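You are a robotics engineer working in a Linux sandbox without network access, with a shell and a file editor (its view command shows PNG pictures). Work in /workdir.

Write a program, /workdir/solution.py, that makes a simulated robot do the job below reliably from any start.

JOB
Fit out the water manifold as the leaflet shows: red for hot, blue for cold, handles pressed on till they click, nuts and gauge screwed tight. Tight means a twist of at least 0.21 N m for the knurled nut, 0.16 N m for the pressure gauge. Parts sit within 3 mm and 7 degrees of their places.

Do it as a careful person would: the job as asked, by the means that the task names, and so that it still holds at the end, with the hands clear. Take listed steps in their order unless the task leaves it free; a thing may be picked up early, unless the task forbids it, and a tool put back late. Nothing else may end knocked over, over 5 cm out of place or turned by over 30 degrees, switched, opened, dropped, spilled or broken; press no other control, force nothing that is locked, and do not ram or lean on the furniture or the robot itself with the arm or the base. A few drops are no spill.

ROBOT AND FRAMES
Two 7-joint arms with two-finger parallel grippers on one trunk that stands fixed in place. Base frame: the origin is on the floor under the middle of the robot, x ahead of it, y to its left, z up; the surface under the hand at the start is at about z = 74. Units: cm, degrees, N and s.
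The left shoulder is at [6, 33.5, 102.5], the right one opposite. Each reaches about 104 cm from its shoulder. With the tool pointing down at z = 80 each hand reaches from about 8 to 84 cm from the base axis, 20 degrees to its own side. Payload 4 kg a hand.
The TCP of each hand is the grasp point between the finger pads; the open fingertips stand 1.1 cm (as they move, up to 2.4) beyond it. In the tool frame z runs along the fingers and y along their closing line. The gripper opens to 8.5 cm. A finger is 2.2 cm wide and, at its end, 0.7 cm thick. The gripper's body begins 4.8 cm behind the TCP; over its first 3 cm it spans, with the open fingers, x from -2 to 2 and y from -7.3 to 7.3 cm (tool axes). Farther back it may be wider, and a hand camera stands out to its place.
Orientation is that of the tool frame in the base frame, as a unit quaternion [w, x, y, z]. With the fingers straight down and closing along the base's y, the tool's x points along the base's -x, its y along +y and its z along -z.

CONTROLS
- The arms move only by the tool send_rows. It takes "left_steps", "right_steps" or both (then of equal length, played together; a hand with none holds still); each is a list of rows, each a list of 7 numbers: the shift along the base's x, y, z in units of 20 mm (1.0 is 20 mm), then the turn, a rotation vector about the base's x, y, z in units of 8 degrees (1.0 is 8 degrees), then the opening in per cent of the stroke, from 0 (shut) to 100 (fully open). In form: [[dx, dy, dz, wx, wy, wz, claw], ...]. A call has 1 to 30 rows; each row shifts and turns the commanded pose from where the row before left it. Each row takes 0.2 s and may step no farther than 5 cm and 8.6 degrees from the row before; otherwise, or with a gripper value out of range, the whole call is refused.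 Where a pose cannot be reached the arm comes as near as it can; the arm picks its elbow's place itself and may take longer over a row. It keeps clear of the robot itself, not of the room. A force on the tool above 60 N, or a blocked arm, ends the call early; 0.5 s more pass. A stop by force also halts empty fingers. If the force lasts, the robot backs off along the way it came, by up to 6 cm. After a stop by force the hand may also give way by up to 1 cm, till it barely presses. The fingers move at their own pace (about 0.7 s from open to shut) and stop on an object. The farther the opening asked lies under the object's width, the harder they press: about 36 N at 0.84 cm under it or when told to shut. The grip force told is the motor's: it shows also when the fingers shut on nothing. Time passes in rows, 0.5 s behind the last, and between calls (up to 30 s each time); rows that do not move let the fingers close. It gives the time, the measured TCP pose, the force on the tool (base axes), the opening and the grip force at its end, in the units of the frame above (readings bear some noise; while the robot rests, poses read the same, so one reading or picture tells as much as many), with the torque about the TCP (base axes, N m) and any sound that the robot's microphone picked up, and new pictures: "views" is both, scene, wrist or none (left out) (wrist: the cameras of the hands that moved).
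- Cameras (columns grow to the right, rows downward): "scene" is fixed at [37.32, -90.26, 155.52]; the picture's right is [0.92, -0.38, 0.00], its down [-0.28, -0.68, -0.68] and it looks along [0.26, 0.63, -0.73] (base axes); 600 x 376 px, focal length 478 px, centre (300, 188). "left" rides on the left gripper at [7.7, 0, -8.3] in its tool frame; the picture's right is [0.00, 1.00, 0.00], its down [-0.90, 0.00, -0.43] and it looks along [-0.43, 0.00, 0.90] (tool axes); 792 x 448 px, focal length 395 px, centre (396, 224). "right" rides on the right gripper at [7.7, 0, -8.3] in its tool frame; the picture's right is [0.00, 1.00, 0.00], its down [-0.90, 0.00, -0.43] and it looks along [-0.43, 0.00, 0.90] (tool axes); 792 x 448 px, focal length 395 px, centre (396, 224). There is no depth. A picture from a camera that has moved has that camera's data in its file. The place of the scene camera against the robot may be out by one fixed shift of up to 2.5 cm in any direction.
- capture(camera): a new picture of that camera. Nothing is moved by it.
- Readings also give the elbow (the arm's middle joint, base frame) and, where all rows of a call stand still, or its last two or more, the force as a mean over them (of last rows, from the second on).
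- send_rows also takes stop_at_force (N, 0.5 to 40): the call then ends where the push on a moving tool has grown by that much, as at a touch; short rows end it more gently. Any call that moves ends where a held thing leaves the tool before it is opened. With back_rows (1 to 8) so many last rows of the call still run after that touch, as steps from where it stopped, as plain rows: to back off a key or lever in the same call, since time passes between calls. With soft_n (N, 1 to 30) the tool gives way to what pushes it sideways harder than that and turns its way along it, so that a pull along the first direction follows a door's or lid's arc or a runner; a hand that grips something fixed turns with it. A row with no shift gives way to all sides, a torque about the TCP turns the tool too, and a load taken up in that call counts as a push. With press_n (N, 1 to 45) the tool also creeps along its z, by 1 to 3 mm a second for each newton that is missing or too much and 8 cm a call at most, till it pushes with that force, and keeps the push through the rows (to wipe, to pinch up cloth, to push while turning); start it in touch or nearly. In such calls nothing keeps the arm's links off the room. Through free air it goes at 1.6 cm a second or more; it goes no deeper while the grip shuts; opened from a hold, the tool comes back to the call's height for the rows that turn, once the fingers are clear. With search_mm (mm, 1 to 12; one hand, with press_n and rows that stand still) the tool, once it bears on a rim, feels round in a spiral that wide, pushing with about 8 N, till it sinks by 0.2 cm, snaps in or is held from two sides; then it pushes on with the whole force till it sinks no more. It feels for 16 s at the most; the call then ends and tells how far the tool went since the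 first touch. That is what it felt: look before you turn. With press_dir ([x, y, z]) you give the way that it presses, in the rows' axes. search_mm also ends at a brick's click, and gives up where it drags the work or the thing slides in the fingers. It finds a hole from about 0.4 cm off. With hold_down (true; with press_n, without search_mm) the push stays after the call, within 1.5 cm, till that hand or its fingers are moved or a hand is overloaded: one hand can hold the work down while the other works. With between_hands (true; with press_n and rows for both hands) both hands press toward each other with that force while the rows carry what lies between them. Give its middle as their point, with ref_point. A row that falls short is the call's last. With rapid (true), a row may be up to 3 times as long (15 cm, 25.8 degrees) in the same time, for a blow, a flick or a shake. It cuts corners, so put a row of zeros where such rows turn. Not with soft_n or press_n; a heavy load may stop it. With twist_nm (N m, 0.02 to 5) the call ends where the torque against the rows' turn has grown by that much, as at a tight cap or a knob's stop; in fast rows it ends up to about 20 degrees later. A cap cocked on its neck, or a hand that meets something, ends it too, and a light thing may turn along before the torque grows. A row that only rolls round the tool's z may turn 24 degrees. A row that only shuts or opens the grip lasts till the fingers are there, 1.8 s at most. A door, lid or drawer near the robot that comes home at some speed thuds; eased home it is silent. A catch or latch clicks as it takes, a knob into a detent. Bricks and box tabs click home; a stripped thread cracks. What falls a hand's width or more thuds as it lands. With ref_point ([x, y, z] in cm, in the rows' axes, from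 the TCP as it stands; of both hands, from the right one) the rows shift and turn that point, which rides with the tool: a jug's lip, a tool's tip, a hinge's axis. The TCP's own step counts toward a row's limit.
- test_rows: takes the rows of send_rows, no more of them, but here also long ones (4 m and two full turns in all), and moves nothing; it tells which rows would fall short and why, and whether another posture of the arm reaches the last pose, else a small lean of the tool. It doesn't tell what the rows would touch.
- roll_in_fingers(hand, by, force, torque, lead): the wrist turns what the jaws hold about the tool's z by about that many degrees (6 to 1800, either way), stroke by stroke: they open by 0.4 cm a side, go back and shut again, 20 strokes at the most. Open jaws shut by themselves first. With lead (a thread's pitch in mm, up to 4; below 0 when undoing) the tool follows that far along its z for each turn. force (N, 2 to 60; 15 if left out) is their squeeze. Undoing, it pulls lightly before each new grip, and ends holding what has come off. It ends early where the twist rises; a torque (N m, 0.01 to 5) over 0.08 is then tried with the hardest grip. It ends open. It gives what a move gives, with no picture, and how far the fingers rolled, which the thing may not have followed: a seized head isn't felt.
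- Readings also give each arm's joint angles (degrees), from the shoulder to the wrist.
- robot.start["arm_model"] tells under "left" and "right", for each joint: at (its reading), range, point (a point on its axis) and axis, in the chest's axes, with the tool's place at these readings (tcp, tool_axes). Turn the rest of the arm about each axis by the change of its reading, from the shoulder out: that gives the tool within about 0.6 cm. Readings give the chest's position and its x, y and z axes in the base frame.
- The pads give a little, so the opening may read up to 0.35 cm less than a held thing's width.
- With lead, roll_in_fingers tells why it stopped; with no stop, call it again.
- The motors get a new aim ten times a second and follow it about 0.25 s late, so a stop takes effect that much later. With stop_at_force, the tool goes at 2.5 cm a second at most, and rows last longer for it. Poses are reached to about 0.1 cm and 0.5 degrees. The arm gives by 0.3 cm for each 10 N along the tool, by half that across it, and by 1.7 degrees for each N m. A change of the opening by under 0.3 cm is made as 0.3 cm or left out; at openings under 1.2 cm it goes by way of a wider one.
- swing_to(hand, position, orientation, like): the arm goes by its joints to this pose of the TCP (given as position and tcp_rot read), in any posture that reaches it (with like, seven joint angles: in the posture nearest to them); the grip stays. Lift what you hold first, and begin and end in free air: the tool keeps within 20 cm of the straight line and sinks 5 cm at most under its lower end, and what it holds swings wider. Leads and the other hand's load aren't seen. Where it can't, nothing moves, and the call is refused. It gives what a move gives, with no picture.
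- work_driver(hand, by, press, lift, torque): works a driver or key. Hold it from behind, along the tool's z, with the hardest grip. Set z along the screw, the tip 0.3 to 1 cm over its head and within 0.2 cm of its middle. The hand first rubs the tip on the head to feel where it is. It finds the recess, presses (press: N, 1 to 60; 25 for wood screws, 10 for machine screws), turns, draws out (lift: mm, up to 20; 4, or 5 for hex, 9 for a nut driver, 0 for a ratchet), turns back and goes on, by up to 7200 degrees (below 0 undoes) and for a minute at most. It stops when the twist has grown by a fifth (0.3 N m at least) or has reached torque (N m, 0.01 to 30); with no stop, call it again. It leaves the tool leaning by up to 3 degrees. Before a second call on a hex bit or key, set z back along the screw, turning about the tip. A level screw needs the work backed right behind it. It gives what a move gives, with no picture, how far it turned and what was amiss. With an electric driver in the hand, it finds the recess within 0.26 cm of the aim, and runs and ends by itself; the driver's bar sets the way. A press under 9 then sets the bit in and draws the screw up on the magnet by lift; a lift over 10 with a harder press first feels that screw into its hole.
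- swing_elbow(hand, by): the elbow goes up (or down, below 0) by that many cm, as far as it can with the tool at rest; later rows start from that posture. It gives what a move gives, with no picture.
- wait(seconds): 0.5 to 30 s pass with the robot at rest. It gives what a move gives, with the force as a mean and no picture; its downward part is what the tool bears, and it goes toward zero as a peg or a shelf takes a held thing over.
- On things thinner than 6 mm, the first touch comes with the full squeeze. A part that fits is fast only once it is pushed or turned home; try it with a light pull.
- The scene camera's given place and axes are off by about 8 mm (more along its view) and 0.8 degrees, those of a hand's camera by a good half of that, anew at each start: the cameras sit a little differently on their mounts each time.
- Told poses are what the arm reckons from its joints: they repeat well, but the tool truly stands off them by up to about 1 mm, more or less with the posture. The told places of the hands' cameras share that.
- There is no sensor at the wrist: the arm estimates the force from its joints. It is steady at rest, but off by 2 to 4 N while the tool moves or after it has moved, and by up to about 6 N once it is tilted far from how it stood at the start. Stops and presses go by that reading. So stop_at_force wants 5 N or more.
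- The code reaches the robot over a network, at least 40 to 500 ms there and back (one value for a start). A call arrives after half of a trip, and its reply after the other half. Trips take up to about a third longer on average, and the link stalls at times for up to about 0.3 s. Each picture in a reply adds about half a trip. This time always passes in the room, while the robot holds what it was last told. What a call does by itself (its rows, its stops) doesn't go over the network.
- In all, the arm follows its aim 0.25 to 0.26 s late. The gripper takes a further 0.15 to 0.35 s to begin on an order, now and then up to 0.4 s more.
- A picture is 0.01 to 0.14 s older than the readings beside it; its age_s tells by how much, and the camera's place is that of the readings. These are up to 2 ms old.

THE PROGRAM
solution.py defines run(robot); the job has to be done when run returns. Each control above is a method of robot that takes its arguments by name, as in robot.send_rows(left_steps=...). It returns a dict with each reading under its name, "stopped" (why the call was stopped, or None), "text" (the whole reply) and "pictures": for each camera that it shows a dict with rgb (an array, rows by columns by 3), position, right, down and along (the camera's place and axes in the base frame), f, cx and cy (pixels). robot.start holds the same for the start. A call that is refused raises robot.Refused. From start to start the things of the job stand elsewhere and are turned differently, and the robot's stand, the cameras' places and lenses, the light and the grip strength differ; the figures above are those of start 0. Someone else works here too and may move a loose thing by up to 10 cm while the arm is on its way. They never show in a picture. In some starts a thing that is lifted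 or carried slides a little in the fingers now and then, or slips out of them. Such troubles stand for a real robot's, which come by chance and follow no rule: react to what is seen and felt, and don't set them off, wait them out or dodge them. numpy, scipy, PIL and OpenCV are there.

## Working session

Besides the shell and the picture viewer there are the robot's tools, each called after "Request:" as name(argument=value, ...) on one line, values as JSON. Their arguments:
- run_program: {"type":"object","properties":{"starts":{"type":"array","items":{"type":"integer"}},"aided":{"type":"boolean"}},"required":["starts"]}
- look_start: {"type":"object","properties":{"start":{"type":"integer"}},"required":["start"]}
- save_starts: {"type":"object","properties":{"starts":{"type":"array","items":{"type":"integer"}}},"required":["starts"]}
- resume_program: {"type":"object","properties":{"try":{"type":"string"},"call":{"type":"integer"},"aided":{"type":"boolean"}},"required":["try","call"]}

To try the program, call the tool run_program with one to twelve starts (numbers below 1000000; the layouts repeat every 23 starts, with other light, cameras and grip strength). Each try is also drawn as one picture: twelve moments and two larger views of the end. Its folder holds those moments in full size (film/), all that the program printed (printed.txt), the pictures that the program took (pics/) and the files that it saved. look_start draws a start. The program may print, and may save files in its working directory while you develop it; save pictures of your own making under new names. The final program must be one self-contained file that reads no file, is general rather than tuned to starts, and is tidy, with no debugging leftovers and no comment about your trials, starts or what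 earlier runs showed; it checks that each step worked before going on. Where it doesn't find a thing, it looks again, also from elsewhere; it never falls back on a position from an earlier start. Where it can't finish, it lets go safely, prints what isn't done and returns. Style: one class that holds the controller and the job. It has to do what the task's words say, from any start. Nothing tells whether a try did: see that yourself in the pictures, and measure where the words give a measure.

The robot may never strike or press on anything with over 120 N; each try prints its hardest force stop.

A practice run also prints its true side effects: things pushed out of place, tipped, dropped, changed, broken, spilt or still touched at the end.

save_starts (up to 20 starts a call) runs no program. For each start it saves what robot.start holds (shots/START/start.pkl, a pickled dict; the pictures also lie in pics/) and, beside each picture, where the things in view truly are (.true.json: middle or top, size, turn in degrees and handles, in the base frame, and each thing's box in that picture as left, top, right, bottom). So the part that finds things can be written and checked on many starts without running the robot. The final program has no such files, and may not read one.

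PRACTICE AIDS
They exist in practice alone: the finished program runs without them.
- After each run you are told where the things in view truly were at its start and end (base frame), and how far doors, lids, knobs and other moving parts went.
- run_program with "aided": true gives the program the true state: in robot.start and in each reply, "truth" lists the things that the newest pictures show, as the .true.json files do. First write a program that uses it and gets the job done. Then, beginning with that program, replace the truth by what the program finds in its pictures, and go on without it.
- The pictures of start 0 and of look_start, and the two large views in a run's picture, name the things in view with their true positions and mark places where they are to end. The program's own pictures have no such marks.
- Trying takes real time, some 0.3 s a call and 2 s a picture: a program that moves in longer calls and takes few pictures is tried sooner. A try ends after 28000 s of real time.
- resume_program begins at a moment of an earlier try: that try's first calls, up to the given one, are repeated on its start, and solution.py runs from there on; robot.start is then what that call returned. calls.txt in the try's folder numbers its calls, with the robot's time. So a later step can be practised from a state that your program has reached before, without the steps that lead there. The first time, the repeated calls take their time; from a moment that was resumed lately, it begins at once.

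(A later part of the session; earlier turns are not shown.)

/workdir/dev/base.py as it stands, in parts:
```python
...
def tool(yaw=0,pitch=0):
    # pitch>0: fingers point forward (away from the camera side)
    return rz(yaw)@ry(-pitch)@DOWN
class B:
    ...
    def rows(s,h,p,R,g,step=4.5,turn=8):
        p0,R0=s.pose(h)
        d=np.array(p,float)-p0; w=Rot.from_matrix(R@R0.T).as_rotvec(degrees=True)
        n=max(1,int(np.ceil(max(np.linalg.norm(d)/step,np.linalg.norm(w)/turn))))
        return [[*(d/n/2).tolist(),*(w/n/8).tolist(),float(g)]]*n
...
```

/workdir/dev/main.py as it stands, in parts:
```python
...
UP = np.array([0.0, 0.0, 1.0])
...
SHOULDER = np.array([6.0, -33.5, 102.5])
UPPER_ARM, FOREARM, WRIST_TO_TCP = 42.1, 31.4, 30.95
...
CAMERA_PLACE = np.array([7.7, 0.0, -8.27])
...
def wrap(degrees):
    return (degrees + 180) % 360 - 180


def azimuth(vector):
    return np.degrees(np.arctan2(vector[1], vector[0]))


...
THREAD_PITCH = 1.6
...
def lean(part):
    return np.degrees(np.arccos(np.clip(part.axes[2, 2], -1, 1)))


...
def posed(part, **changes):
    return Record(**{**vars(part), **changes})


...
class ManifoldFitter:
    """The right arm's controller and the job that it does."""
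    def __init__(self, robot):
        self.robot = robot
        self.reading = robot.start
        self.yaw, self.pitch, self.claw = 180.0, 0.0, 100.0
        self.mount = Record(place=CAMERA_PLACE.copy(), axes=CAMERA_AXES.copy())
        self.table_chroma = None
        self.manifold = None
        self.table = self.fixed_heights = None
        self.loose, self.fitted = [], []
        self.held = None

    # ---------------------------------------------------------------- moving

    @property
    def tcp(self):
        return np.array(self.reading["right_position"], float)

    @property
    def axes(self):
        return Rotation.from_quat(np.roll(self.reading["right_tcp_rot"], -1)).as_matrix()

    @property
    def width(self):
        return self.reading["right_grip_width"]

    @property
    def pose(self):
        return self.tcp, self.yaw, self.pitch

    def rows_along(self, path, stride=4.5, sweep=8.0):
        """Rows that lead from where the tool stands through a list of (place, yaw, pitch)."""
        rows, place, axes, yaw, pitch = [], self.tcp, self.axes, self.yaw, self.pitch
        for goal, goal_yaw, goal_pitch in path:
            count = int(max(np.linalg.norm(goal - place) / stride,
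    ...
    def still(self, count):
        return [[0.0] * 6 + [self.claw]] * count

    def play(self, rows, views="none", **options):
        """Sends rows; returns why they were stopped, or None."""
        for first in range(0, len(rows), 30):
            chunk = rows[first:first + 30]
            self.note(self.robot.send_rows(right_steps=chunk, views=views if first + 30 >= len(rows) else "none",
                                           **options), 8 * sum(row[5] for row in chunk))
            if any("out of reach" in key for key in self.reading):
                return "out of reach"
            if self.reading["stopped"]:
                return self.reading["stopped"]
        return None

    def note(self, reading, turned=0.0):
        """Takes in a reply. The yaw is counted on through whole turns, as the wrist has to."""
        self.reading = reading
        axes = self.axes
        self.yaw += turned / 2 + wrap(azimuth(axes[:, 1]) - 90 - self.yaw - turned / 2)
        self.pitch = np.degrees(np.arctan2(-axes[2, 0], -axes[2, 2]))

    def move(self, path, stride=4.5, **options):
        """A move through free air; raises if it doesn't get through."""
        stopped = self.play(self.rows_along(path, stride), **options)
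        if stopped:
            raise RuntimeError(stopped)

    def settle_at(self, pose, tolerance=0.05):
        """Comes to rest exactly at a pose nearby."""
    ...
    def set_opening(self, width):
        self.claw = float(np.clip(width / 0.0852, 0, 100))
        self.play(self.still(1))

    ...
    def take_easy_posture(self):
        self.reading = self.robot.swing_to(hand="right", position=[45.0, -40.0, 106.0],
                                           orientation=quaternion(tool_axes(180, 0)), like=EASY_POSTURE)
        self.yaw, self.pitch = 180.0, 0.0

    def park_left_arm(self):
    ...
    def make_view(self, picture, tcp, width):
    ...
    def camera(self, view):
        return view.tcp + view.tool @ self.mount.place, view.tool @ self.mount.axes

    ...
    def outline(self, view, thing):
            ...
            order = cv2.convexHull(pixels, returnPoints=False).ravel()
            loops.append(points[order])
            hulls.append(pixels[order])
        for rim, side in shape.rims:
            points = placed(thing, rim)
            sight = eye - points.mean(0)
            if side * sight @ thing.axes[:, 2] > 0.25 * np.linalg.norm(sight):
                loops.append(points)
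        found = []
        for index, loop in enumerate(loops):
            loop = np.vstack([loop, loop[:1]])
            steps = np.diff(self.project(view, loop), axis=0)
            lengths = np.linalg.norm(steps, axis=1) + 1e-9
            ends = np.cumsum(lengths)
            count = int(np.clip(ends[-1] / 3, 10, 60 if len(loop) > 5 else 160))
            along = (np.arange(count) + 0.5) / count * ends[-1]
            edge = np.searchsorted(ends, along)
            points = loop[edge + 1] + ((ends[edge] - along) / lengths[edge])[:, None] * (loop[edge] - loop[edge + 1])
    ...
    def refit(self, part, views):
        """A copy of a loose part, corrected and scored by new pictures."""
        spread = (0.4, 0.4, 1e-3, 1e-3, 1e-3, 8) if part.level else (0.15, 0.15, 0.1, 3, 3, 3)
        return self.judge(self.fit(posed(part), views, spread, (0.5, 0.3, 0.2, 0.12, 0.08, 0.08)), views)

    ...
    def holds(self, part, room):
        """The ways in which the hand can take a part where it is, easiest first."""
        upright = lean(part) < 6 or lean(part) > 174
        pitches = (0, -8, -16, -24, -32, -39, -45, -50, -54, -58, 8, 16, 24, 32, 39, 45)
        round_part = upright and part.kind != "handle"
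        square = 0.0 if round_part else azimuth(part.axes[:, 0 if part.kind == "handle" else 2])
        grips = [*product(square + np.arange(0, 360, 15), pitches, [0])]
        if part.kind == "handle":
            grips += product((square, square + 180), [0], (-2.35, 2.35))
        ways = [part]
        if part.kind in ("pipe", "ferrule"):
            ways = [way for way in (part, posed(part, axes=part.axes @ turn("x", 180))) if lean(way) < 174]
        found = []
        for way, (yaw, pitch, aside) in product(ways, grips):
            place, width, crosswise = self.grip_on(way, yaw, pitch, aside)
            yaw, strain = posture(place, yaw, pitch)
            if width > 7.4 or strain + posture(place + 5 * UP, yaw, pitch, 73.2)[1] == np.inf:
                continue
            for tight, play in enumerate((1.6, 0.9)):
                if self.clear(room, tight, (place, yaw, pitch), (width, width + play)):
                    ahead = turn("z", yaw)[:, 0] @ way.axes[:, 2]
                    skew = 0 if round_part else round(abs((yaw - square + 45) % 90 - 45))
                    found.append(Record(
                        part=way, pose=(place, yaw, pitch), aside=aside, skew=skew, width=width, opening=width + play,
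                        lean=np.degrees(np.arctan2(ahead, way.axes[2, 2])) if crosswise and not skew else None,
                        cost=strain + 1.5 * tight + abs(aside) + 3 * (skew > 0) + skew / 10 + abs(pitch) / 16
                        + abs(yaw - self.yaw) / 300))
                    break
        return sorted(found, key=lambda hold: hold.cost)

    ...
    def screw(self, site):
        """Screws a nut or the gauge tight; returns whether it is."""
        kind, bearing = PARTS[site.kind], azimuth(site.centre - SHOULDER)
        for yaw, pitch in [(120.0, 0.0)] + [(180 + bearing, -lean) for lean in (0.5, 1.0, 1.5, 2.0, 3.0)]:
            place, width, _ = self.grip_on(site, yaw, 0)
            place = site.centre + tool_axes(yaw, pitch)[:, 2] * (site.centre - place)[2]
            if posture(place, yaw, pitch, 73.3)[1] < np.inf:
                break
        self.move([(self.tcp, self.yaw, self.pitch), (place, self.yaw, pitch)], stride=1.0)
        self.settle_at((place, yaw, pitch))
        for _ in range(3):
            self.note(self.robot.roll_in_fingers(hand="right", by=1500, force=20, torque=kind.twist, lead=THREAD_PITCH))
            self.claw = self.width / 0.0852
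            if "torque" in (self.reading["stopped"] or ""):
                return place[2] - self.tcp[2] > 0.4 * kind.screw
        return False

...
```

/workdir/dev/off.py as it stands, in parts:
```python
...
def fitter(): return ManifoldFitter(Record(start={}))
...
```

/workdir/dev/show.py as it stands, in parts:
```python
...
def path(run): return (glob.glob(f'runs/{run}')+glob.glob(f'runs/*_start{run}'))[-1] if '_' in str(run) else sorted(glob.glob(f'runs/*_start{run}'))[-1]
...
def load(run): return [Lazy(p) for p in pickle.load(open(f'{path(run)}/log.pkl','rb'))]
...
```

```bash
cd /workdir && cut -c1-200 runs/013_start1/notes.txt | grep -v "next_plan\|check_hold" | head -100
```

```text
[14 t54 v12] study_scene () => None | tcp [ 59.17 -22.95  93.  ] w 8.5
[21 t75 v13] pick  => True | tcp [ 72.58 -48.21  76.53] w 2.73
[26 t83 v13] set_down  => None | tcp [ 69.24 -51.61  76.42] w 3.88
[34 t98 v14] pick  => True | tcp [ 69.04 -52.64  76.52] w 4.41
[40 t116 v14] set_down  => None | tcp [ 68.28 -53.38  76.23] w 5.6
[47 t131 v15] pick  => True | tcp [ 69.06 -51.78  77.79] w 1.01
[55 t143 v16] press (35,6) =>  | tcp [ 63.32 -12.62  84.49] w 1.01
[57 t148 v16] press (35,6) => snap | tcp [ 63.23 -12.69  83.79] w 1.01
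[57 t148 v16] put_on  => True | tcp [ 63.23 -12.69  83.79] w 1.01
[58 t150 v16] install (handle[ 63.35 -12.66  81.3 ] l0) => True | tcp [ 63.23 -12.7   83.67] w 1.89
[66 t164 v17] pick  => True | tcp [ 87.65 -49.38  76.95] w 2.59
[71 t171 v17] set_down  => None | tcp [ 69.15 -51.52  76.93] w 3.74
[78 t185 v18] pick  => True | tcp [ 68.3  -52.36  76.43] w 4.41
[85 t205 v18] set_down  => None | tcp [ 68.24 -53.47  76.12] w 5.6
[94 t222 v19] pick  => True | tcp [ 69.09 -51.97  77.83] w 1.01
[100 t232 v20] press (35,6) => snap | tcp [ 63.33 -19.29  83.82] w 1.01
[100 t232 v20] put_on  => True | tcp [ 63.33 -19.29  83.82] w 1.01
[101 t233 v20] install (handle[ 63.35 -19.26  81.3 ] l0) => True | tcp [ 63.33 -19.29  83.82] w 1.89
[108 t273 v21] pick  => True | tcp [ 56.26 -48.5   76.5 ] w 2.69
[113 t281 v21] set_down  => None | tcp [ 55.23 -51.55  76.51] w 3.88
[122 t299 v22] pick  => True | tcp [ 55.92 -49.93  76.28] w 4.41
[128 t311 v22] set_down  => None | tcp [ 58.38 -51.9   76.5 ] w 5.6
[137 t327 v23] pick  => True | tcp [ 59.21 -50.28  77.81] w 1.01
[145 t339 v24] press (35,6) => snap | tcp [ 63.19 -27.69  83.79] w 1.01
[145 t339 v24] put_on  => True | tcp [ 63.19 -27.69  83.79] w 1.01
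[146 t340 v24] install (handle[ 63.35 -27.66  81.3 ] l0) => True | tcp [ 63.19 -27.69  83.79] w 1.89
[154 t353 v25] pick  => True | tcp [ 43.38 -53.64  76.49] w 4.41
[160 t367 v25] set_down  => None | tcp [ 59.01 -52.19  76.13] w 5.6
[168 t383 v26] pick  => True | tcp [ 59.22 -50.48  77.79] w 1.01
[176 t394 v27] press (35,6) => snap | tcp [ 63.32 -34.29  83.81] w 1.01
[176 t394 v27] put_on  => True | tcp [ 63.32 -34.29  83.81] w 1.01
[177 t395 v27] install (handle[ 63.36 -34.26  81.3 ] l0) => True | tcp [ 63.32 -34.31  83.68] w 1.89
[183 t406 v28] pick  => True | tcp [77.08  4.85 78.61] w 5.0
[191 t433 v29] press (10) =>  | tcp [ 67.59 -23.36  84.38] w 4.93
[191 t433 v29] put_on  => True | tcp [ 67.59 -23.36  84.38] w 4.93
[198 t545 v29] screw  => True | tcp [ 68.01 -23.49  84.14] w 7.35
[198 t545 v29] install (gauge[ 68.06 -23.46  82.2 ] l0) => True | tcp [ 68.01 -23.49  84.14] w 7.35
[205 t555 v30] pick  => True | tcp [60.63  3.7  81.49] w 1.61
[211 t565 v31] put_on  => True | tcp [ 57.58 -12.7   85.59] w 1.61
[212 t566 v31] install (pipe[ 57.53 -12.66  82.2 ] l0) => True | tcp [ 57.56 -12.69  85.36] w 2.55
[220 t576 v32] pick  => True | tcp [50.63  3.71 81.49] w 1.61
[224 t584 v33] put_on  => True | tcp [ 57.62 -19.26  85.59] w 1.61
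[225 t585 v33] install (pipe[ 57.53 -19.26  82.2 ] l0) => True | tcp [ 57.59 -19.23  85.48] w 2.55
[233 t596 v34] pick  => True | tcp [55.56  3.72 81.47] w 1.61
[239 t606 v35] put_on  => True | tcp [ 57.52 -27.66  85.57] w 1.61
[240 t607 v35] install (pipe[ 57.53 -27.66  82.2 ] l0) => True | tcp [ 57.53 -27.66  85.56] w 2.55
[248 t619 v36] pick  => True | tcp [65.32  3.73 81.52] w 1.61
[254 t629 v37] put_on  => True | tcp [ 57.38 -34.29  85.58] w 1.61
[255 t630 v37] install (pipe[ 57.54 -34.26  82.2 ] l0) => True | tcp [ 57.39 -34.29  85.45] w 2.55
[263 t641 v38] pick  => True | tcp [ 52.47 -43.93  76.5 ] w 2.24
[267 t651 v39] put_on  => True | tcp [ 57.54 -12.68  83.01] w 2.24
[268 t653 v39] install (ferrule[ 57.53 -12.66  81.  ] l0) => True | tcp [ 57.52 -12.68  83.  ] w 3.11
[274 t662 v40] pick  => True | tcp [ 66.35 -44.46  76.49] w 2.24
[280 t675 v41] put_on  => True | tcp [ 57.5  -19.24  83.01] w 2.24
[281 t676 v41] install (ferrule[ 57.53 -19.26  81.  ] l0) => True | tcp [ 57.49 -19.24  82.88] w 3.11
[289 t687 v42] pick  => True | tcp [ 41.8  -41.64  76.58] w 2.17
[297 t717 v43] press (10) =>  | tcp [ 57.09 -27.8   83.01] w 2.13
[297 t717 v43] put_on  => True | tcp [ 57.09 -27.8   83.01] w 2.13
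[298 t718 v43] install (ferrule[ 57.53 -27.66  81.  ] l0) => True | tcp [ 57.09 -27.8   83.01] w 3.04
[306 t729 v44] pick  => True | tcp [ 50.4  -19.96  76.59] w 2.24
[312 t742 v45] put_on  => True | tcp [ 57.9  -34.27  83.1 ] w 2.24
[313 t743 v45] install (ferrule[ 57.54 -34.26  81.  ] l0) => True | tcp [ 57.86 -34.26  83.02] w 3.11
[319 t752 v46] pick  => True | tcp [ 50.36 -38.07  77.31] w 3.11
[321 t754 v46] put_on (nut[ 57.53 -12.66  81.2 ] l0,([ 57.53 -12.66  83.29],225.02,0.00)) RAISED RuntimeError('stopped in row 6 (right hand): the held thing left the tool; the commanded pose is now th
[325 t765 v49] look_around ([ 54.01 -25.    88.08]) => None | tcp [ 51.08 -21.37  93.56] w 8.47
[330 t774 v50] pick  => True | tcp [56.65 10.91 77.35] w 3.11
[334 t784 v51] put_on  => True | tcp [ 57.53 -12.63  83.36] w 3.11
[341 t948 v51] screw  => True | tcp [ 57.44 -12.71  83.09] w 8.47
[341 t948 v51] install (nut[ 57.53 -12.66  81.2 ] l0) => True | tcp [ 57.44 -12.71  83.09] w 8.47
[348 t959 v52] pick  => True | tcp [ 73.56 -34.21  77.11] w 3.15
[353 t971 v53] put_on  => True | tcp [ 57.39 -19.38  83.4 ] w 3.15
[360 t1176 v53] screw  => False | tcp [ 57.9  -19.23  83.45] w 8.5
[360 t1176 v53] install (nut[ 57.53 -19.26  81.2 ] l0) => False | tcp [ 57.9  -19.23  83.45] w 8.5
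[363 t1184 v53] look_everywhere () RAISED RuntimeError('out of reach')
[365 t1185 v53] look_around ([ 50.54 -30.64  93.88]) RAISED RuntimeError('out of reach')
[367 t1187 v53] look_around ([ 50.54 -30.6   93.91]) RAISED RuntimeError('out of reach')
[369 t1188 v53] look_around ([ 50.39 -30.61  93.88]) RAISED RuntimeError('out of reach')
[371 t1190 v53] look_around ([ 50.28 -30.52  93.89]) RAISED RuntimeError('out of reach')
[373 t1192 v53] look_around ([ 50.19 -30.52  93.88]) RAISED RuntimeError('out of reach')
[375 t1193 v53] look_around ([ 50.1  -30.52  93.78]) RAISED RuntimeError('out of reach')
[377 t1195 v53] look_around ([ 49.98 -30.47  93.77]) RAISED RuntimeError('out of reach')
[379 t1196 v53] look_around ([ 49.99 -30.48  93.77]) RAISED RuntimeError('out of reach')
[381 t1198 v53] look_around ([ 49.87 -30.47  93.79]) RAISED RuntimeError('out of reach')
[381 t1198 v53] install (nut[ 57.53 -27.66  81.2 ] l0) => False | tcp [ 49.77 -30.39  93.78] w 8.47
[383 t1201 v53] look_everywhere () RAISED RuntimeError('out of reach')
[385 t1202 v53] look_around ([ 49.62 -30.38  93.74]) RAISED RuntimeError('out of reach')
[387 t1204 v53] look_around ([ 49.55 -30.33  93.73]) RAISED RuntimeError('out of reach')
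[389 t1205 v53] look_around ([ 49.45 -30.33  93.73]) RAISED RuntimeError('out of reach')
[391 t1207 v53] look_around ([ 49.37 -30.34  93.63]) RAISED RuntimeError('out of reach')
[393 t1208 v53] look_around ([ 49.25 -30.26  93.63]) RAISED RuntimeError('out of reach')
[395 t1210 v53] look_around ([ 49.14 -30.26  93.62]) RAISED RuntimeError('out of reach')
[397 t1212 v53] look_around ([ 49.06 -30.24  93.62]) RAISED RuntimeError('out of reach')
[399 t1213 v53] look_around ([ 48.95 -30.16  93.61]) RAISED RuntimeError('out of reach')
[401 t1215 v53] look_around ([ 48.84 -30.2   93.53]) RAISED RuntimeError('out of reach')
[401 t1215 v53] install (nut[ 57.54 -34.26  81.2 ] l0) => False | tcp [ 48.71 -30.11  93.5 ] w 8.47
Traceback (most recent call last):
  File "solution.py", line 1269, in run
    try: f.run()
         ~~~~~^^
  File "solution.py", line 1218, in run
```

View /workdir/runs/013_start1/film.png

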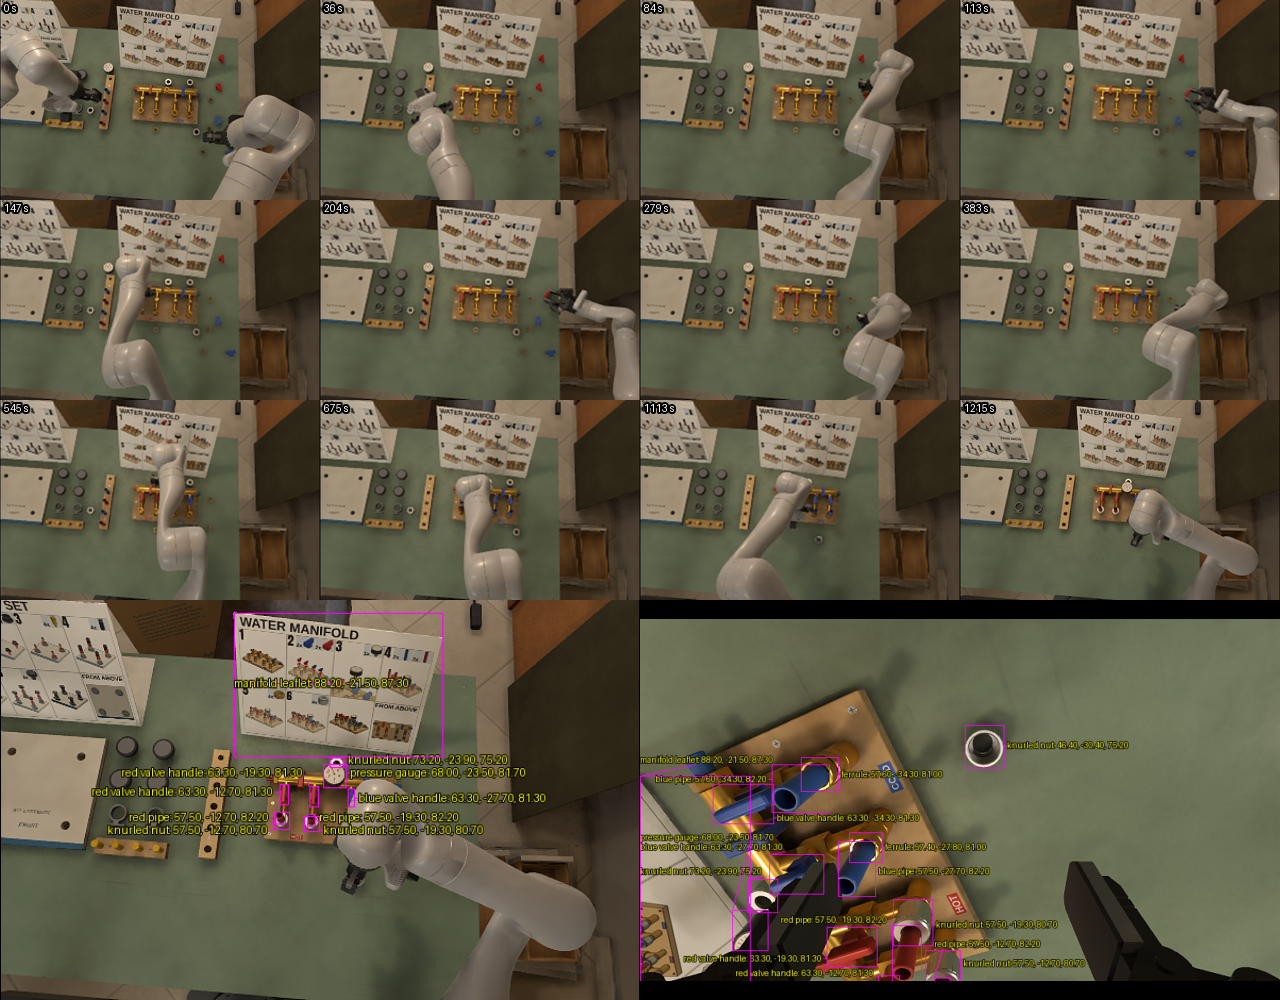

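```bash
cd /workdir && cat > dev/calls.py <<'E'
import sys; sys.path.insert(0,'dev')
from show import *
from scipy.spatial.transform import Rotation
np.set_printoptions(suppress=True,precision=2,linewidth=200)
C=pickle.load(open(f'{path(sys.argv[1])}/calls.pkl','rb'))
base={'name','tag','kw','time','right_position','right_tcp_rot','right_force','right_ft_torque','right_grip_width','right_finger_force','right_joint angles','right_elbow','truth','stopped'}
for i in eval(sys.argv[2]):
    c=C[i]
    if 'right_position' not in c: print(i,c['name']); continue
    A=Rotation.from_quat(np.roll(c['right_tcp_rot'],-1)).as_matrix()
    kw={k:v for k,v in c['kw'].items() if k not in('views','hand','press_dir')}
    print(i,c['tag'],c['name'] if c['name']!='send_rows' else '',*[f'{k[:9]}={v}' for k,v in kw.items()],f"t{c['time']:.0f}",np.array(c['right_position']),f"y{np.degrees(np.arctan2(A[1,1],A[0,1]))-90:.0f} p{np.degrees(np.arctan2(-A[2,0],-A[2,2])):.1f} w{c['right_grip_width']}",'F',np.round(c['right_force']),
      ('J',np.round(c['right_joint angles']).astype(int).tolist()) if len(sys.argv)>3 else '',(c['stopped'] or '')[:110],{k[:60]:str(v)[:200] for k,v in c.items() if k not in base} or '')
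E
python dev/calls.py 1 "[*range(191,198),*range(333,342),*range(353,363)]" J
```

```text
191 install  right_ste=1 t435 [ 67.6  -23.35  84.39] y-196 p-25.5 w5.92 F [ 0. -2.  2.] ('J', [38, 46, 38, 94, -31, 27, -5])  {'right_mean force': '[0.38, -1.93, 1.66]', "right joints allow a turn about the tool's z of": '[200.0, -250.0]'}
192 screw  right_ste=5 t436 [ 67.6  -23.81  84.19] y-195 p0.7 w5.92 F [-0. -2.  0.] ('J', [22, 56, 33, 60, -28, 72, -8])  {"right joints allow a turn about the tool's z of": '[180.0, -220.0]'}
193 screw  right_ste=9 t439 [ 68.08 -23.44  84.52] y-240 p-0.0 w5.92 F [-0. -2.  1.] ('J', [26, 58, 43, 60, -37, 74, -48])  {'right_mean force': '[-0.24, -1.97, 1.06]', "right joints allow a turn about the tool's z of": '[140.0, -260.0]'}
194 screw  right_ste=3 t440 [ 68.06 -23.45  84.62] y-240 p-0.1 w5.92 F [ 0. -1.  1.] ('J', [26, 58, 43, 61, -37, 74, -48])  {'right_mean force': '[0.06, -1.33, 0.72]', "right joints allow a turn about the tool's z of": '[140.0, -260.0]'}
195 screw  right_ste=3 t441 [ 68.08 -23.45  84.52] y-240 p0.0 w5.92 F [ 0. -1.  2.] ('J', [26, 58, 43, 60, -37, 74, -48])  {'right_mean force': '[-0.08, -0.83, 1.7]', "right joints allow a turn about the tool's z of": '[140.0, -260.0]'}
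196 screw roll_in_fingers by=1500 force=20 torque=0.32 lead=1.6 t506 [ 68.05 -23.49  84.14] y-0 p0.7 w7.35 F [-0. -1.  1.] ('J', [26, 57, 41, 62, -35, 72, -169])  {'right_mean force': '[-0.41, -1.16, 0.76]', 'fingers rolled': '840.0', 'strokes': '6'}
197 screw roll_in_fingers by=1500 force=20 torque=0.32 lead=1.6 t545 [ 68.01 -23.49  84.14] y-188 p-0.6 w7.35 F [ 0. -1.  1.] ('J', [10, 53, 2, 61, -2, 66, -16]) the twist at the wrist rose to the torque asked for {'right_mean force': '[0.24, -1.04, 1.34]', 'fingers rolled': '234.0', 'strokes': '4'}
333 put_on  right_ste=25 stop_at_f=7 t784 [ 57.53 -12.63  83.36] y-135 p0.1 w3.11 F [-0. -1.  6.] ('J', [29, 45, 13, 81, -11, 56, 31])  {"right joints allow a turn about the tool's z of": '[240.0, -190.0]'}
334 install  right_ste=1 t786 [ 57.52 -12.63  83.36] y-135 p0.1 w4.03 F [ 1. -1.  2.] ('J', [29, 45, 13, 81, -11, 56, 31])  {'right_mean force': '[0.98, -0.72, 2.02]', "right joints allow a turn about the tool's z of": '[240.0, -190.0]'}
335 screw  right_ste=2 t787 [ 57.59 -12.63  83.06] y-135 p0.4 w4.03 F [ 0. -0.  1.] ('J', [29, 46, 13, 80, -11, 56, 32])  {"right joints allow a turn about the tool's z of": '[240.0, -190.0]'}
336 screw  right_ste=17 t791 [ 57.62 -12.68  83.32] y-240 p-0.2 w4.03 F [-0.  0.  1.] ('J', [42, 49, 39, 81, -33, 61, -57])  {'right_mean force': '[-0.44, -0.11, 0.87]', "right joints allow a turn about the tool's z of": '[140.0, -290.0]'}
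337 screw  right_ste=3 t792 [ 57.47 -12.6   83.35] y-240 p-0.2 w4.03 F [ 0. -1.  1.] ('J', [42, 49, 39, 82, -32, 61, -57])  {'right_mean force': '[0.02, -0.73, 0.92]', "right joints allow a turn about the tool's z of": '[140.0, -300.0]'}
338 screw  right_ste=3 t793 [ 57.58 -12.71  83.24] y-240 p0.5 w4.03 F [ 1. -2.  1.] ('J', [42, 49, 38, 81, -33, 62, -57])  {'right_mean force': '[0.69, -1.56, 0.64]', "right joints allow a turn about the tool's z of": '[130.0, -290.0]'}
339 screw roll_in_fingers by=1500 force=20 torque=0.42 lead=1.6 t868 [ 57.55 -12.69  82.96] y11 p-0.5 w8.5 F [ 1. -2.  0.] ('J', [44, 51, 44, 81, -37, 63, -163])  {'right_mean force': '[0.73, -1.49, -0.48]', 'fingers rolled': '650.0', 'strokes': '5'}
340 screw roll_in_fingers by=1500 force=20 torque=0.42 lead=1.6 t948 [ 57.44 -12.71  83.09] y-192 p0.1 w8.47 F [ 1. -1.  1.] ('J', [24, 45, 5, 80, -4, 55, -30]) the twist at the wrist rose to the torque asked for {'right_mean force': '[1.03, -0.6, 1.12]', 'fingers rolled': '424.0', 'strokes': '5'}
341 pick  right_ste=2 t949 [ 57.43 -12.77  88.  ] y-192 p0.1 w8.47 F [ 1. -0. -1.] ('J', [24, 41, 5, 78, -4, 61, -30])  {"right joints allow a turn about the tool's z of": '[180.0, -250.0]'}
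353 install  right_ste=1 t972 [ 57.4  -19.38  83.41] y-150 p-8.1 w4.09 F [ 0. -1. -0.] ('J', [9, 39, -7, 95, 3, 39, 13])  {'right_mean force': '[-0.02, -1.39, -0.29]', "right joints allow a turn about the tool's z of": '[240.0, -210.0]'}
354 screw  right_ste=3 t973 [ 57.51 -19.22  83.32] y-150 p-0.0 w4.09 F [ 1. -2.  1.] ('J', [12, 43, -5, 85, 5, 52, 12])  {"right joints allow a turn about the tool's z of": '[230.0, -200.0]'}
355 screw  right_ste=15 t977 [ 57.53 -19.18  83.31] y-240 p0.5 w4.09 F [ 0. -0.  0.] ('J', [25, 43, 18, 85, -16, 54, -62])  {'right_mean force': '[-0.06, -0.37, 0.07]', "right joints allow a turn about the tool's z of": '[140.0, -290.0]'}
356 screw  right_ste=3 t978 [ 57.53 -19.27  83.33] y-240 p-0.4 w4.09 F [-1. -1.  0.] ('J', [26, 43, 19, 86, -15, 53, -63])  {'right_mean force': '[-0.66, -0.79, -0.05]', "right joints allow a turn about the tool's z of": '[140.0, -290.0]'}
357 screw roll_in_fingers by=1500 force=20 torque=0.42 lead=1.6 t1041 [ 57.48 -19.28  83.12] y-1 p-0.3 w7.1 F [ 0. -1.  0.] ('J', [41, 50, 47, 86, -39, 62, -166])  {'right_mean force': '[0.05, -0.67, 0.38]', 'fingers rolled': '402.0', 'strokes': '7'}
358 screw roll_in_fingers by=1500 force=20 torque=0.42 lead=1.6 t1113 [ 57.57 -19.3   82.87] y-0 p-0.5 w8.5 F [ 1. -2.  1.] ('J', [41, 50, 47, 86, -40, 62, -165])  {'right_mean force': '[0.59, -1.86, 0.14]', 'fingers rolled': '540.0', 'strokes': '4'}
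359 screw roll_in_fingers by=1500 force=20 torque=0.42 lead=1.6 t1176 [ 57.9  -19.23  83.45] y-84 p-0.5 w8.5 F [-0. -2.  2.] ('J', [4, 44, -19, 85, 16, 52, 68]) the force on the tool changed by as much as was asked; the commanded pose is now the measured one {'fingers rolled': '120.0', 'strokes': '3'}
360 look_everywhere  right_ste=1 t1178 [ 57.9  -19.23  83.45] y-84 p-0.5 w8.57 F [-0. -2.  2.] ('J', [4, 44, -19, 85, 16, 52, 68])  {'right_mean force': '[-0.32, -1.67, 2.2]', "right joints allow a turn about the tool's z of": '[300.0, -140.0]'}
361 look_everywhere  right_ste=1 t1178 [ 57.86 -19.26  84.73] y-84 p-0.5 w8.47 F [ 1. -1. -1.] ('J', [3, 44, -20, 83, 16, 56, 69])  {"right joints allow a turn about the tool's z of": '[300.0, -140.0]'}
362 look_everywhere  right_ste=30 t1184 [ 50.54 -30.64  93.88] y63 p-0.1 w8.47 F [ 1. -0. -0.] ('J', [-32, 81, -119, 95, 77, 117, 175])  {'right hand out of reach, approached as far as the arm can': 'row 22 (row 22: joint 6, 7 at its end (1 is at the shoulder); short by 0.5 cm and 4.0 degrees)', "right joints allow a turn about the tool's z of": '[360.0, 0.0]'}
```

```bash
cd /workdir && sed -n '1,3p;190,194p' runs/013_start1/calls.txt | cut -c1-150; cat >> dev/off.py <<'E'
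def restore(run):
    f=fitter(); vars(f).update(pickle.load(open(f'{path(run)}/state.pkl','rb'))); return f,load(run)
def nearest(T,part):
    c=[(np.linalg.norm(part.centre-t['centre']),i) for i,t in enumerate(T or []) if part.kind in t['name']]
    d,i=min(c,default=(99,0)); return T[i] if d<2.5 else None
def held_at(v,p): h=p['held']; return posed(h,centre=v.tcp+v.tool@h.centre,axes=v.tool@h.axes)
E
cat > tmp/a1.py <<'E'
exec(open('dev/off.py').read())
f,L=restore(sys.argv[1]); print(f.manifold.centre,f.mount.place-CAMERA_PLACE)
for i,p in enumerate(L):
    v=f.make_view(p,p['tcp'],p['w']); f.fitted=p['fitted']
    if p['name']=='pick':
        q=min(p['loose'],key=lambda q:np.linalg.norm((q.centre-v.tcp)[:2])); t=nearest(p['truth'],q)
        r=f.refit(q,[v])
        if t: print(i,'pick',q.kind,'before',q.centre-t['centre'],'after',r.centre-t['centre'],round(r.score,2),'dist',round(np.linalg.norm(f.camera(v)[0]-q.centre)))
    if p['held'] is not None:
        q=held_at(v,p); t=nearest(p['truth'],q)
        if t: print(i,'    held',q.kind,'true-assumed in tool',(t['centre']-q.centre)@v.tool,'tilt',t['tilt'],round(lean(q)))
E
python tmp/a1.py 1
```

```text
1 14.5 s swing_to
2 23.4 s swing_to
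3 25.3 s send_rows
190 432.1 s send_rows
191 433.4 s send_rows
192 434.8 s send_rows
193 436.5 s send_rows
194 438.9 s send_rows
[ 57.53 -23.46  74.  ] [ 0.13  0.22 -0.12]
12 pick handle before [ 0.04  0.15 -0.01] after [-0.11  0.06 -0.01] 0.69 dist 15
13 pick handle before [-0.08  0.05 -0.01] after [ 0.19  0.43 -0.01] 0.7 dist 14
14 pick handle before [0.15 0.11 0.06] after [-0.03  0.04  0.06] 0.78 dist 15
15     held handle true-assumed in tool [0.05 0.02 0.04] tilt 0 1
16 pick handle before [-0.03  0.11 -0.01] after [ 0.    0.13 -0.01] 0.76 dist 20
17 pick handle before [ 0.04  0.02 -0.01] after [ 0.35  0.21 -0.01] 0.69 dist 14
18 pick handle before [0.19 0.17 0.06] after [ 0.01 -0.01  0.06] 0.76 dist 15
19     held handle true-assumed in tool [-0.11  0.05  0.03] tilt 0 1
20 pick handle before [ 0.02 -0.06 -0.01] after [-0.11 -0.11 -0.01] 0.73 dist 15
21 pick handle before [-0.13 -0.02 -0.  ] after [-0.06 -0.03 -0.  ] 0.83 dist 16
22 pick handle before [-0.04  0.06  0.06] after [-0.08  0.11  0.06] 0.81 dist 15
23     held handle true-assumed in tool [ 0.05 -0.    0.05] tilt 0 1
24 pick handle before [ 0.01 -0.02 -0.01] after [-0.34 -0.03 -0.01] 0.66 dist 14
25 pick handle before [0.14 0.25 0.05] after [ 0.11 -0.    0.05] 0.81 dist 15
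26     held handle true-assumed in tool [-0.03 -0.04 -0.01] tilt 0 1
29 pick pipe before [ 0.01 -0.08 -0.  ] after [ 0.11  0.01 -0.  ] 0.86 dist 17
30     held pipe true-assumed in tool [-0.11 -0.06  0.03] tilt 1 1
31 pick pipe before [ 0.07 -0.06 -0.  ] after [ 0.08  0.   -0.  ] 0.97 dist 17
32     held pipe true-assumed in tool [-0.07  0.02  0.02] tilt 1 0
33 pick pipe before [ 0.03 -0.02 -0.  ] after [ 0.06  0.   -0.  ] 0.9 dist 17
34     held pipe true-assumed in tool [-0.11 -0.01  0.01] tilt 1 0
35 pick pipe before [-0.    0.01 -0.  ] after [ 0.06  0.02 -0.  ] 0.94 dist 18
36     held pipe true-assumed in tool [-0.08  0.06 -0.09] tilt 0 1
37 pick ferrule before [0.06 0.04 0.  ] after [-0.04  0.01  0.  ] 0.93 dist 15
38     held ferrule true-assumed in tool [ 0.   -0.04 -0.03] tilt 1 1
39 pick ferrule before [0.03 0.   0.  ] after [ 0.01 -0.05  0.  ] 0.94 dist 15
40     held ferrule true-assumed in tool [ 0.01 -0.03  0.01] tilt 0 1
41 pick ferrule before [-0.03  0.06  0.  ] after [-0.06  0.04  0.  ] 0.93 dist 14
42     held ferrule true-assumed in tool [ 0.01 -0.01  0.01] tilt 0 1
43 pick ferrule before [-0.04  0.05  0.  ] after [-0.07  0.01  0.  ] 0.93 dist 16
44     held ferrule true-assumed in tool [ 0.07 -0.03  0.07] tilt 0 0
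45 pick nut before [ 0.05 -0.01  0.  ] after [-0.02 -0.01  0.  ] 0.88 dist 15
49 pick nut before [0.04 0.03 0.  ] after [ 0.01  0.02 -0.  ] 0.82 dist 15
50     held nut true-assumed in tool [-0.02  0.02  0.07] tilt 0 0
51 pick nut before [ 0.11 -0.03  0.  ] after [-0.04 -0.01  0.  ] 0.77 dist 15
52     held nut true-assumed in tool [ 0.05 -0.04  0.06] tilt 0 0
```

```bash
cd /workdir && python - <<'E'
s=open('dev/main.py').read()
old=s[s.index('    def play(self'):s.index('    def move(self')]
new='''    def play(self, rows, views="none", **options):
        """Sends rows; returns why they were stopped, or None."""
        for first in range(0, len(rows), 30):
            self.reading = self.robot.send_rows(right_steps=rows[first:first + 30],
                                                views=views if first + 30 >= len(rows) else "none", **options)
            if any("out of reach" in key for key in self.reading):
                return "out of reach"
            if self.reading["stopped"]:
                return self.reading["stopped"]
        return None

'''
s=s.replace(old,new)
s=s.replace('''    @property
    def pose(self):
''','''    @property
    def yaw(self):
        """The tool's yaw, counted through whole turns as the wrist has to."""
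        rough = 180 + azimuth(self.tcp - WRIST_TO_TCP * self.axes[:, 2] - SHOULDER) + self.reading["right_joint angles"][6]
        return rough + wrap(azimuth(self.axes[:, 1]) - 90 - rough)

    @property
    def pitch(self):
        return np.degrees(np.arctan2(-self.axes[2, 0], -self.axes[2, 2]))

    @property
    def pose(self):
''')
s=s.replace("        self.yaw, self.pitch, self.claw = 180.0, 0.0, 100.0\n","        self.claw = 100.0\n")
s=s.replace("        self.yaw, self.pitch = 180.0, 0.0\n","")
s=s.replace("self.note(self.robot.roll_in_fingers(hand=\"right\", by=1500, force=20, torque=kind.twist, lead=THREAD_PITCH))","pass")
s=s.replace("        found = []\n        for way, (yaw, pitch, aside)","        found, yaw_now = [], self.yaw\n        for way, (yaw, pitch, aside)").replace("abs(yaw - self.yaw) / 300","abs(yaw - yaw_now) / 300")
open('dev/main.py','w').write(s)
E
cat > dev/e8.py <<'E'


def run(robot):
    np.set_printoptions(suppress=True,linewidth=200,precision=2)
    f=ManifoldFitter(robot)
    gauge=f.width>5
    w=5.0 if gauge else 3.16
    P=np.array([68.05,-23.47,84.5]) if gauge else np.array([57.53,-12.67,83.3])
    b=azimuth(P-SHOULDER); hi,lo=180+b+120,180+b-120
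    def say(t): print(t,round(f.reading['time']),f.tcp,round(f.yaw),f.width,np.round(f.reading['right_force']),np.round(f.reading['right_ft_torque'],2),np.round(f.reading['right_joint angles'])[[2,6]],(f.reading['stopped'] or '')[:40],f.reading.get('heard',''))
    f.set_opening(w+0.6)
    f.settle_at((P,f.yaw,0.0))
    def roll(by,drop,step,**o):
        n=int(abs(by)/step+.999)
        return f.play([[0,0,-drop/n/2,0,0,by/n/8,f.claw]]*n,**o)
    for k in range(8):
        roll(hi-f.yaw,0,22); f.settle_at((P,hi,0.0),0.08); say('back')
        f.set_opening(w-0.2); say('shut')
        y=f.yaw; st=roll(lo-hi,240/360*0.16,16,twist_nm=0.1); say('turn'); P=P-UP*(y-f.yaw)/360*0.16
        if st: break
        f.set_opening(w+0.6)
    f.play(f.still(3)); say('rest')
    f.set_opening(w+0.6); say('open'); roll(hi-60-f.yaw,0,22); f.settle_at((P,hi-60,0.0),0.08); f.set_opening(0); say('shut')
    for k in range(14):
        roll(-3 if k<10 else -15,0,1.5); f.play(f.still(2)); say('step')
    f.set_opening(w+0.6); f.play(f.still(2),views='wrist')
E
cat dev/main.py dev/e8.py > solution.py
```

```text
(no output)
```

Request:
resume_program(try="013_start1", call=192, aided=true)

```text
start 1: the program ran to its end; ended at 494 s after 43 calls; force stops 0; side effects: none; picture: runs/014_start1/film.png
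truly, at the start (base frame, cm): red pipe middle [50.5, 3.7, 78.1], turned -90.0 degrees; ferrule middle [42.1, -41.6, 74.5], turned 13.0 degrees; red pipe middle [60.5, 3.7, 78.1], turned -90.0 degrees; ferrule middle [52.5, -44.0, 74.5], turned -36.0 degrees; blue pipe middle [65.5, 3.7, 78.1], turned -90.0 degrees; ferrule middle [66.3, -44.4, 74.5], turned 70.0 degrees; blue pipe middle [55.5, 3.7, 78.1], turned -90.0 degrees; ferrule middle [50.2, -19.8, 74.5], turned 45.0 degrees; knurled nut middle [56.6, 10.9, 75.2], turned -39.0 degrees; red valve handle middle [87.9, -49.5, 74.8], turned -86.0 degrees; knurled nut middle [50.4, -38.1, 75.2], turned 159.0 degrees; red valve handle middle [72.7, -48.3, 74.8], turned -72.0 degrees; knurled nut middle [73.8, -34.2, 75.2], turned 103.0 degrees; blue valve handle middle [42.3, -53.8, 74.8], turned 10.0 degrees; knurled nut middle [73.2, -23.9, 75.2], turned 160.0 degrees; blue valve handle middle [56.4, -48.3, 74.8], turned 89.0 degrees
truly, at the end (base frame, cm): red pipe middle [50.5, 3.7, 78.1], turned -90.0 degrees; ferrule middle [42.1, -41.6, 74.5], turned 13.0 degrees; red pipe middle [60.5, 3.7, 78.1], turned -90.0 degrees; ferrule middle [52.5, -44.0, 74.5], turned -36.0 degrees; blue pipe middle [65.5, 3.7, 78.1], turned -90.0 degrees; ferrule middle [66.3, -44.4, 74.5], turned 70.0 degrees; blue pipe middle [55.5, 3.7, 78.1], turned -90.0 degrees; ferrule middle [50.2, -19.8, 74.5], turned 45.0 degrees; knurled nut middle [56.6, 10.9, 75.2], turned -39.0 degrees; red valve handle middle [63.3, -19.3, 81.3], turned -90.0 degrees; knurled nut middle [50.4, -38.1, 75.2], turned 159.0 degrees; red valve handle middle [63.3, -12.7, 81.3], turned -90.0 degrees; knurled nut middle [73.8, -34.2, 75.2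], turned 103.0 degrees; blue valve handle middle [63.3, -34.3, 81.3], turned -90.0 degrees; knurled nut middle [73.2, -23.9, 75.2], turned 160.0 degrees; blue valve handle middle [63.3, -27.7, 81.3], turned -90.0 degrees
back 444 [ 68.06 -23.46  84.53] 309 5.6 [ 0. -1.  0.] [0.12 0.18 0.06] [-48.  98.]  
shut 445 [ 68.01 -23.51  84.59] 309 4.97 [ 1. -1.  0.] [0.06 0.26 0.08] [-48.  98.]  
turn 451 [ 67.99 -23.49  84.49] 104 4.97 [-1. -3. -0.] [0.32 0.1  0.09] [ 31. -70.] stopped in row 15 (right hand): the torq 
rest 452 [ 67.99 -23.49  84.49] 104 4.97 [-0. -2. -0.] [0.3  0.07 0.08] [ 31. -70.]  
open 453 [ 67.99 -23.49  84.5 ] 104 5.6 [ 0. -3. -0.] [0.32 0.09 0.11] [ 31. -70.]  
shut 459 [ 68.03 -23.44  84.45] 249 4.97 [ 1. -1.  3.] [0.05 0.18 0.09] [-47.  38.]  
step 460 [ 68.04 -23.44  84.45] 246 4.97 [ 0. -1.  2.] [0.01 0.07 0.11] [-47.  36.]  
step 462 [ 68.04 -23.44  84.45] 243 4.97 [ 0. -2.  2.] [0.2  0.1  0.08] [-46.  33.]  
step 464 [ 68.04 -23.45  84.45] 240 4.97 [ 0. -2.  2.] [0.15 0.04 0.13] [-45.  30.]  
step 466 [ 68.05 -23.45  84.44] 237 4.97 [ 0. -2.  3.] [0.13 0.14 0.12] [-45.  28.]  
step 468 [ 68.05 -23.45  84.44] 234 4.97 [ 0. -1.  0.] [0.18 0.05 0.15] [-44.  25.]  
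step 470 [ 68.05 -23.45  84.44] 231 4.97 [ 0. -1.  1.] [0.12 0.12 0.18] [-43.  22.]  
step 472 [ 68.06 -23.46  84.44] 228 4.97 [-1. -2.  0.] [ 0.27 -0.02  0.14] [-43.  19.]  
step 474 [ 68.06 -23.46  84.44] 225 4.97 [ 0. -2.  0.] [0.37 0.08 0.12] [-42.  16.]  
step 476 [ 68.06 -23.46  84.44] 222 4.97 [-0. -2.  1.] [ 0.18 -0.04  0.1 ] [-41.  14.]  
step 478 [ 68.06 -23.47  84.44] 219 4.97 [ 0. -0.  0.] [-0.1   0.07  0.15] [-41.  11.]  
step 481 [ 68.08 -23.48  84.43] 204 4.97 [-1. -2.  0.] [0.23 0.   0.07] [-37.  -2.]  
step 485 [ 68.06 -23.48  84.42] 189 4.97 [-2. -3.  0.] [ 0.04 -0.07  0.11] [-35. -17.]  
step 488 [ 68.06 -23.5   84.41] 174 4.97 [ 0. -4.  0.] [0.16 0.19 0.07] [-32. -30.]  
step 492 [ 68.06 -23.52  84.41] 159 4.97 [-0. -4.  1.] [0.15 0.07 0.11] [-28. -43.]
```

```bash
cd /workdir && sed -i 's/twist_nm=0.1)/twist_nm=0.3)/; s/for k in range(14):/for k in range(12):/; s/-3 if k<10 else -15/-2 if k<8 else -15/' dev/e8.py && cat dev/main.py dev/e8.py > solution.py
```

```text
(no output)
```

Request:
resume_program(try="013_start1", call=192, aided=true)

```text
start 1: the program ran to its end; ended at 544 s after 64 calls; force stops 0; side effects: none; picture: runs/015_start1/film.png
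truly, at the start (base frame, cm): red pipe middle [50.5, 3.7, 78.1], turned -90.0 degrees; ferrule middle [42.1, -41.6, 74.5], turned 13.0 degrees; red pipe middle [60.5, 3.7, 78.1], turned -90.0 degrees; ferrule middle [52.5, -44.0, 74.5], turned -36.0 degrees; blue pipe middle [65.5, 3.7, 78.1], turned -90.0 degrees; ferrule middle [66.3, -44.4, 74.5], turned 70.0 degrees; blue pipe middle [55.5, 3.7, 78.1], turned -90.0 degrees; ferrule middle [50.2, -19.8, 74.5], turned 45.0 degrees; knurled nut middle [56.6, 10.9, 75.2], turned -39.0 degrees; red valve handle middle [87.9, -49.5, 74.8], turned -86.0 degrees; knurled nut middle [50.4, -38.1, 75.2], turned 159.0 degrees; red valve handle middle [72.7, -48.3, 74.8], turned -72.0 degrees; knurled nut middle [73.8, -34.2, 75.2], turned 103.0 degrees; blue valve handle middle [42.3, -53.8, 74.8], turned 10.0 degrees; knurled nut middle [73.2, -23.9, 75.2], turned 160.0 degrees; blue valve handle middle [56.4, -48.3, 74.8], turned 89.0 degrees
truly, at the end (base frame, cm): red pipe middle [50.5, 3.7, 78.1], turned -90.0 degrees; red pipe middle [60.5, 3.7, 78.1], turned -90.0 degrees; ferrule middle [52.5, -44.0, 74.5], turned -36.0 degrees; blue pipe middle [65.5, 3.7, 78.1], turned -90.0 degrees; ferrule middle [66.3, -44.4, 74.5], turned 70.0 degrees; blue pipe middle [55.5, 3.7, 78.1], turned -90.0 degrees; ferrule middle [50.2, -19.8, 74.5], turned 45.0 degrees; knurled nut middle [56.6, 10.9, 75.2], turned -39.0 degrees; red valve handle middle [63.3, -19.3, 81.3], turned -90.0 degrees; red valve handle middle [63.3, -12.7, 81.3], turned -90.0 degrees; knurled nut middle [73.8, -34.2, 75.2], turned 103.0 degrees; blue valve handle middle [63.3, -34.3, 81.3], turned -90.0 degrees; knurled nut middle [73.2, -23.9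, 75.2], turned 160.0 degrees; blue valve handle middle [63.3, -27.7, 81.3], turned -90.0 degrees; pressure gauge middle [68.0, -23.5, 81.7], turned 161.0 degrees; manifold leaflet middle [88.2, -21.5, 87.3], turned -94.0 degrees
 -2.  1.] [0.14 0.11 0.06] [-45.  99.]  
turn 450 [ 67.98 -23.51  84.45] 69 5.0 [-2. -3.  4.] [ 0.21  0.12 -0.01] [ 54. -95.]  
back 457 [ 68.01 -23.42  84.35] 309 5.6 [ 1. -2.  1.] [0.17 0.12 0.1 ] [-54.  96.]  
shut 458 [ 67.99 -23.51  84.47] 309 4.87 [-1. -3.  2.] [ 0.14 -0.12  0.07] [-54.  96.]  
turn 462 [ 68.03 -23.46  84.31] 69 4.87 [-0. -4. -0.] [0.26 0.13 0.2 ] [ 57. -93.]  
back 470 [ 68.02 -23.44  84.32] 309 5.56 [ 1. -2.  1.] [0.43 0.21 0.05] [-54.  95.]  
shut 471 [ 68.   -23.5   84.36] 309 4.97 [-1. -3. -0.] [ 0.49 -0.01  0.05] [-54.  95.]  
turn 475 [ 68.01 -23.5   84.29] 69 4.97 [-1. -2.  3.] [ 0.1   0.04 -0.03] [ 57. -93.]  
back 482 [ 68.01 -23.43  84.18] 309 5.6 [-0. -1.  1.] [0.03 0.06 0.06] [-54.  95.]  
shut 484 [ 67.97 -23.47  84.2 ] 309 5.0 [-1. -1.  0.] [0.02 0.01 0.05] [-54.  95.]  
turn 488 [ 67.98 -23.5   84.11] 69 5.0 [-2. -4.  3.] [ 0.05 -0.02  0.16] [ 57. -93.]  
back 496 [ 68.03 -23.48  84.01] 309 5.6 [ 0. -1.  1.] [0.12 0.15 0.04] [-56.  94.]  
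shut 497 [ 68.01 -23.5   84.02] 309 4.87 [-1. -2.  1.] [0.15 0.18 0.04] [-56.  94.]  
turn 500 [ 68.06 -23.49  84.  ] 170 4.97 [-2. -2.  2.] [ 0.24 -0.09 -0.15] [ 18. -10.] stopped in row 10 (right hand): the torq 
rest 502 [ 68.06 -23.49  84.  ] 170 4.97 [-2. -2.  2.] [ 0.27 -0.1  -0.2 ] [ 18. -10.]  
open 503 [ 68.06 -23.49  84.  ] 170 5.56 [-2. -2.  1.] [ 0.24 -0.06 -0.04] [18. -9.]  
shut 510 [ 68.02 -23.42  84.01] 249 4.97 [-1. -2.  1.] [ 0.21 -0.06  0.02] [-38.  42.]  
step 512 [ 68.03 -23.42  84.01] 248 4.97 [ 0. -2.  1.] [0.16 0.03 0.26] [-38.  41.]  
step 514 [ 68.03 -23.42  84.01] 246 4.97 [ 2. -2.  1.] [0.25 0.31 0.27] [-37.  39.]  
step 516 [ 68.03 -23.4   84.  ] 244 4.97 [-0.  0.  1.] [ 0.24 -0.04  0.53] [-37.  37.]  
step 518 [ 68.03 -23.45  84.01] 242 4.93 [-1. -3. -0.] [0.13 0.2  0.46] [-36.  36.]  
step 519 [ 68.06 -23.42  84.01] 240 4.93 [-3. -2.  0.] [0.13 0.01 0.57] [-36.  34.]  
step 522 [ 68.08 -23.38  84.01] 238 4.87 [1. 1. 0.] [0.15 0.19 0.71] [-35.  32.]  
step 524 [ 68.05 -23.43  84.01] 237 4.87 [2. 0. 1.] [0.27 0.26 0.95] [-35.  31.]  
step 526 [ 68.04 -23.47  84.  ] 235 4.93 [0. 1. 1.] [0.19 0.13 1.1 ] [-35.  30.]  
step 529 [ 67.92 -23.6   83.96] 219 4.97 [-4. -1.  3.] [0.25 0.09 0.68] [-31.  15.]  
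step 533 [ 67.99 -23.51  83.92] 205 4.97 [-3.  0.  1.] [ 0.29 -0.09  1.07] [-28.   2.]  
step 536 [ 68.03 -23.5   83.92] 189 4.93 [-2.  1.  1.] [0.19 0.04 0.5 ] [-25. -12.]  
step 541 [ 68.   -23.5   83.91] 174 5.0 [-2. -2.  1.] [0.34 0.15 1.03] [-22. -25.]
```

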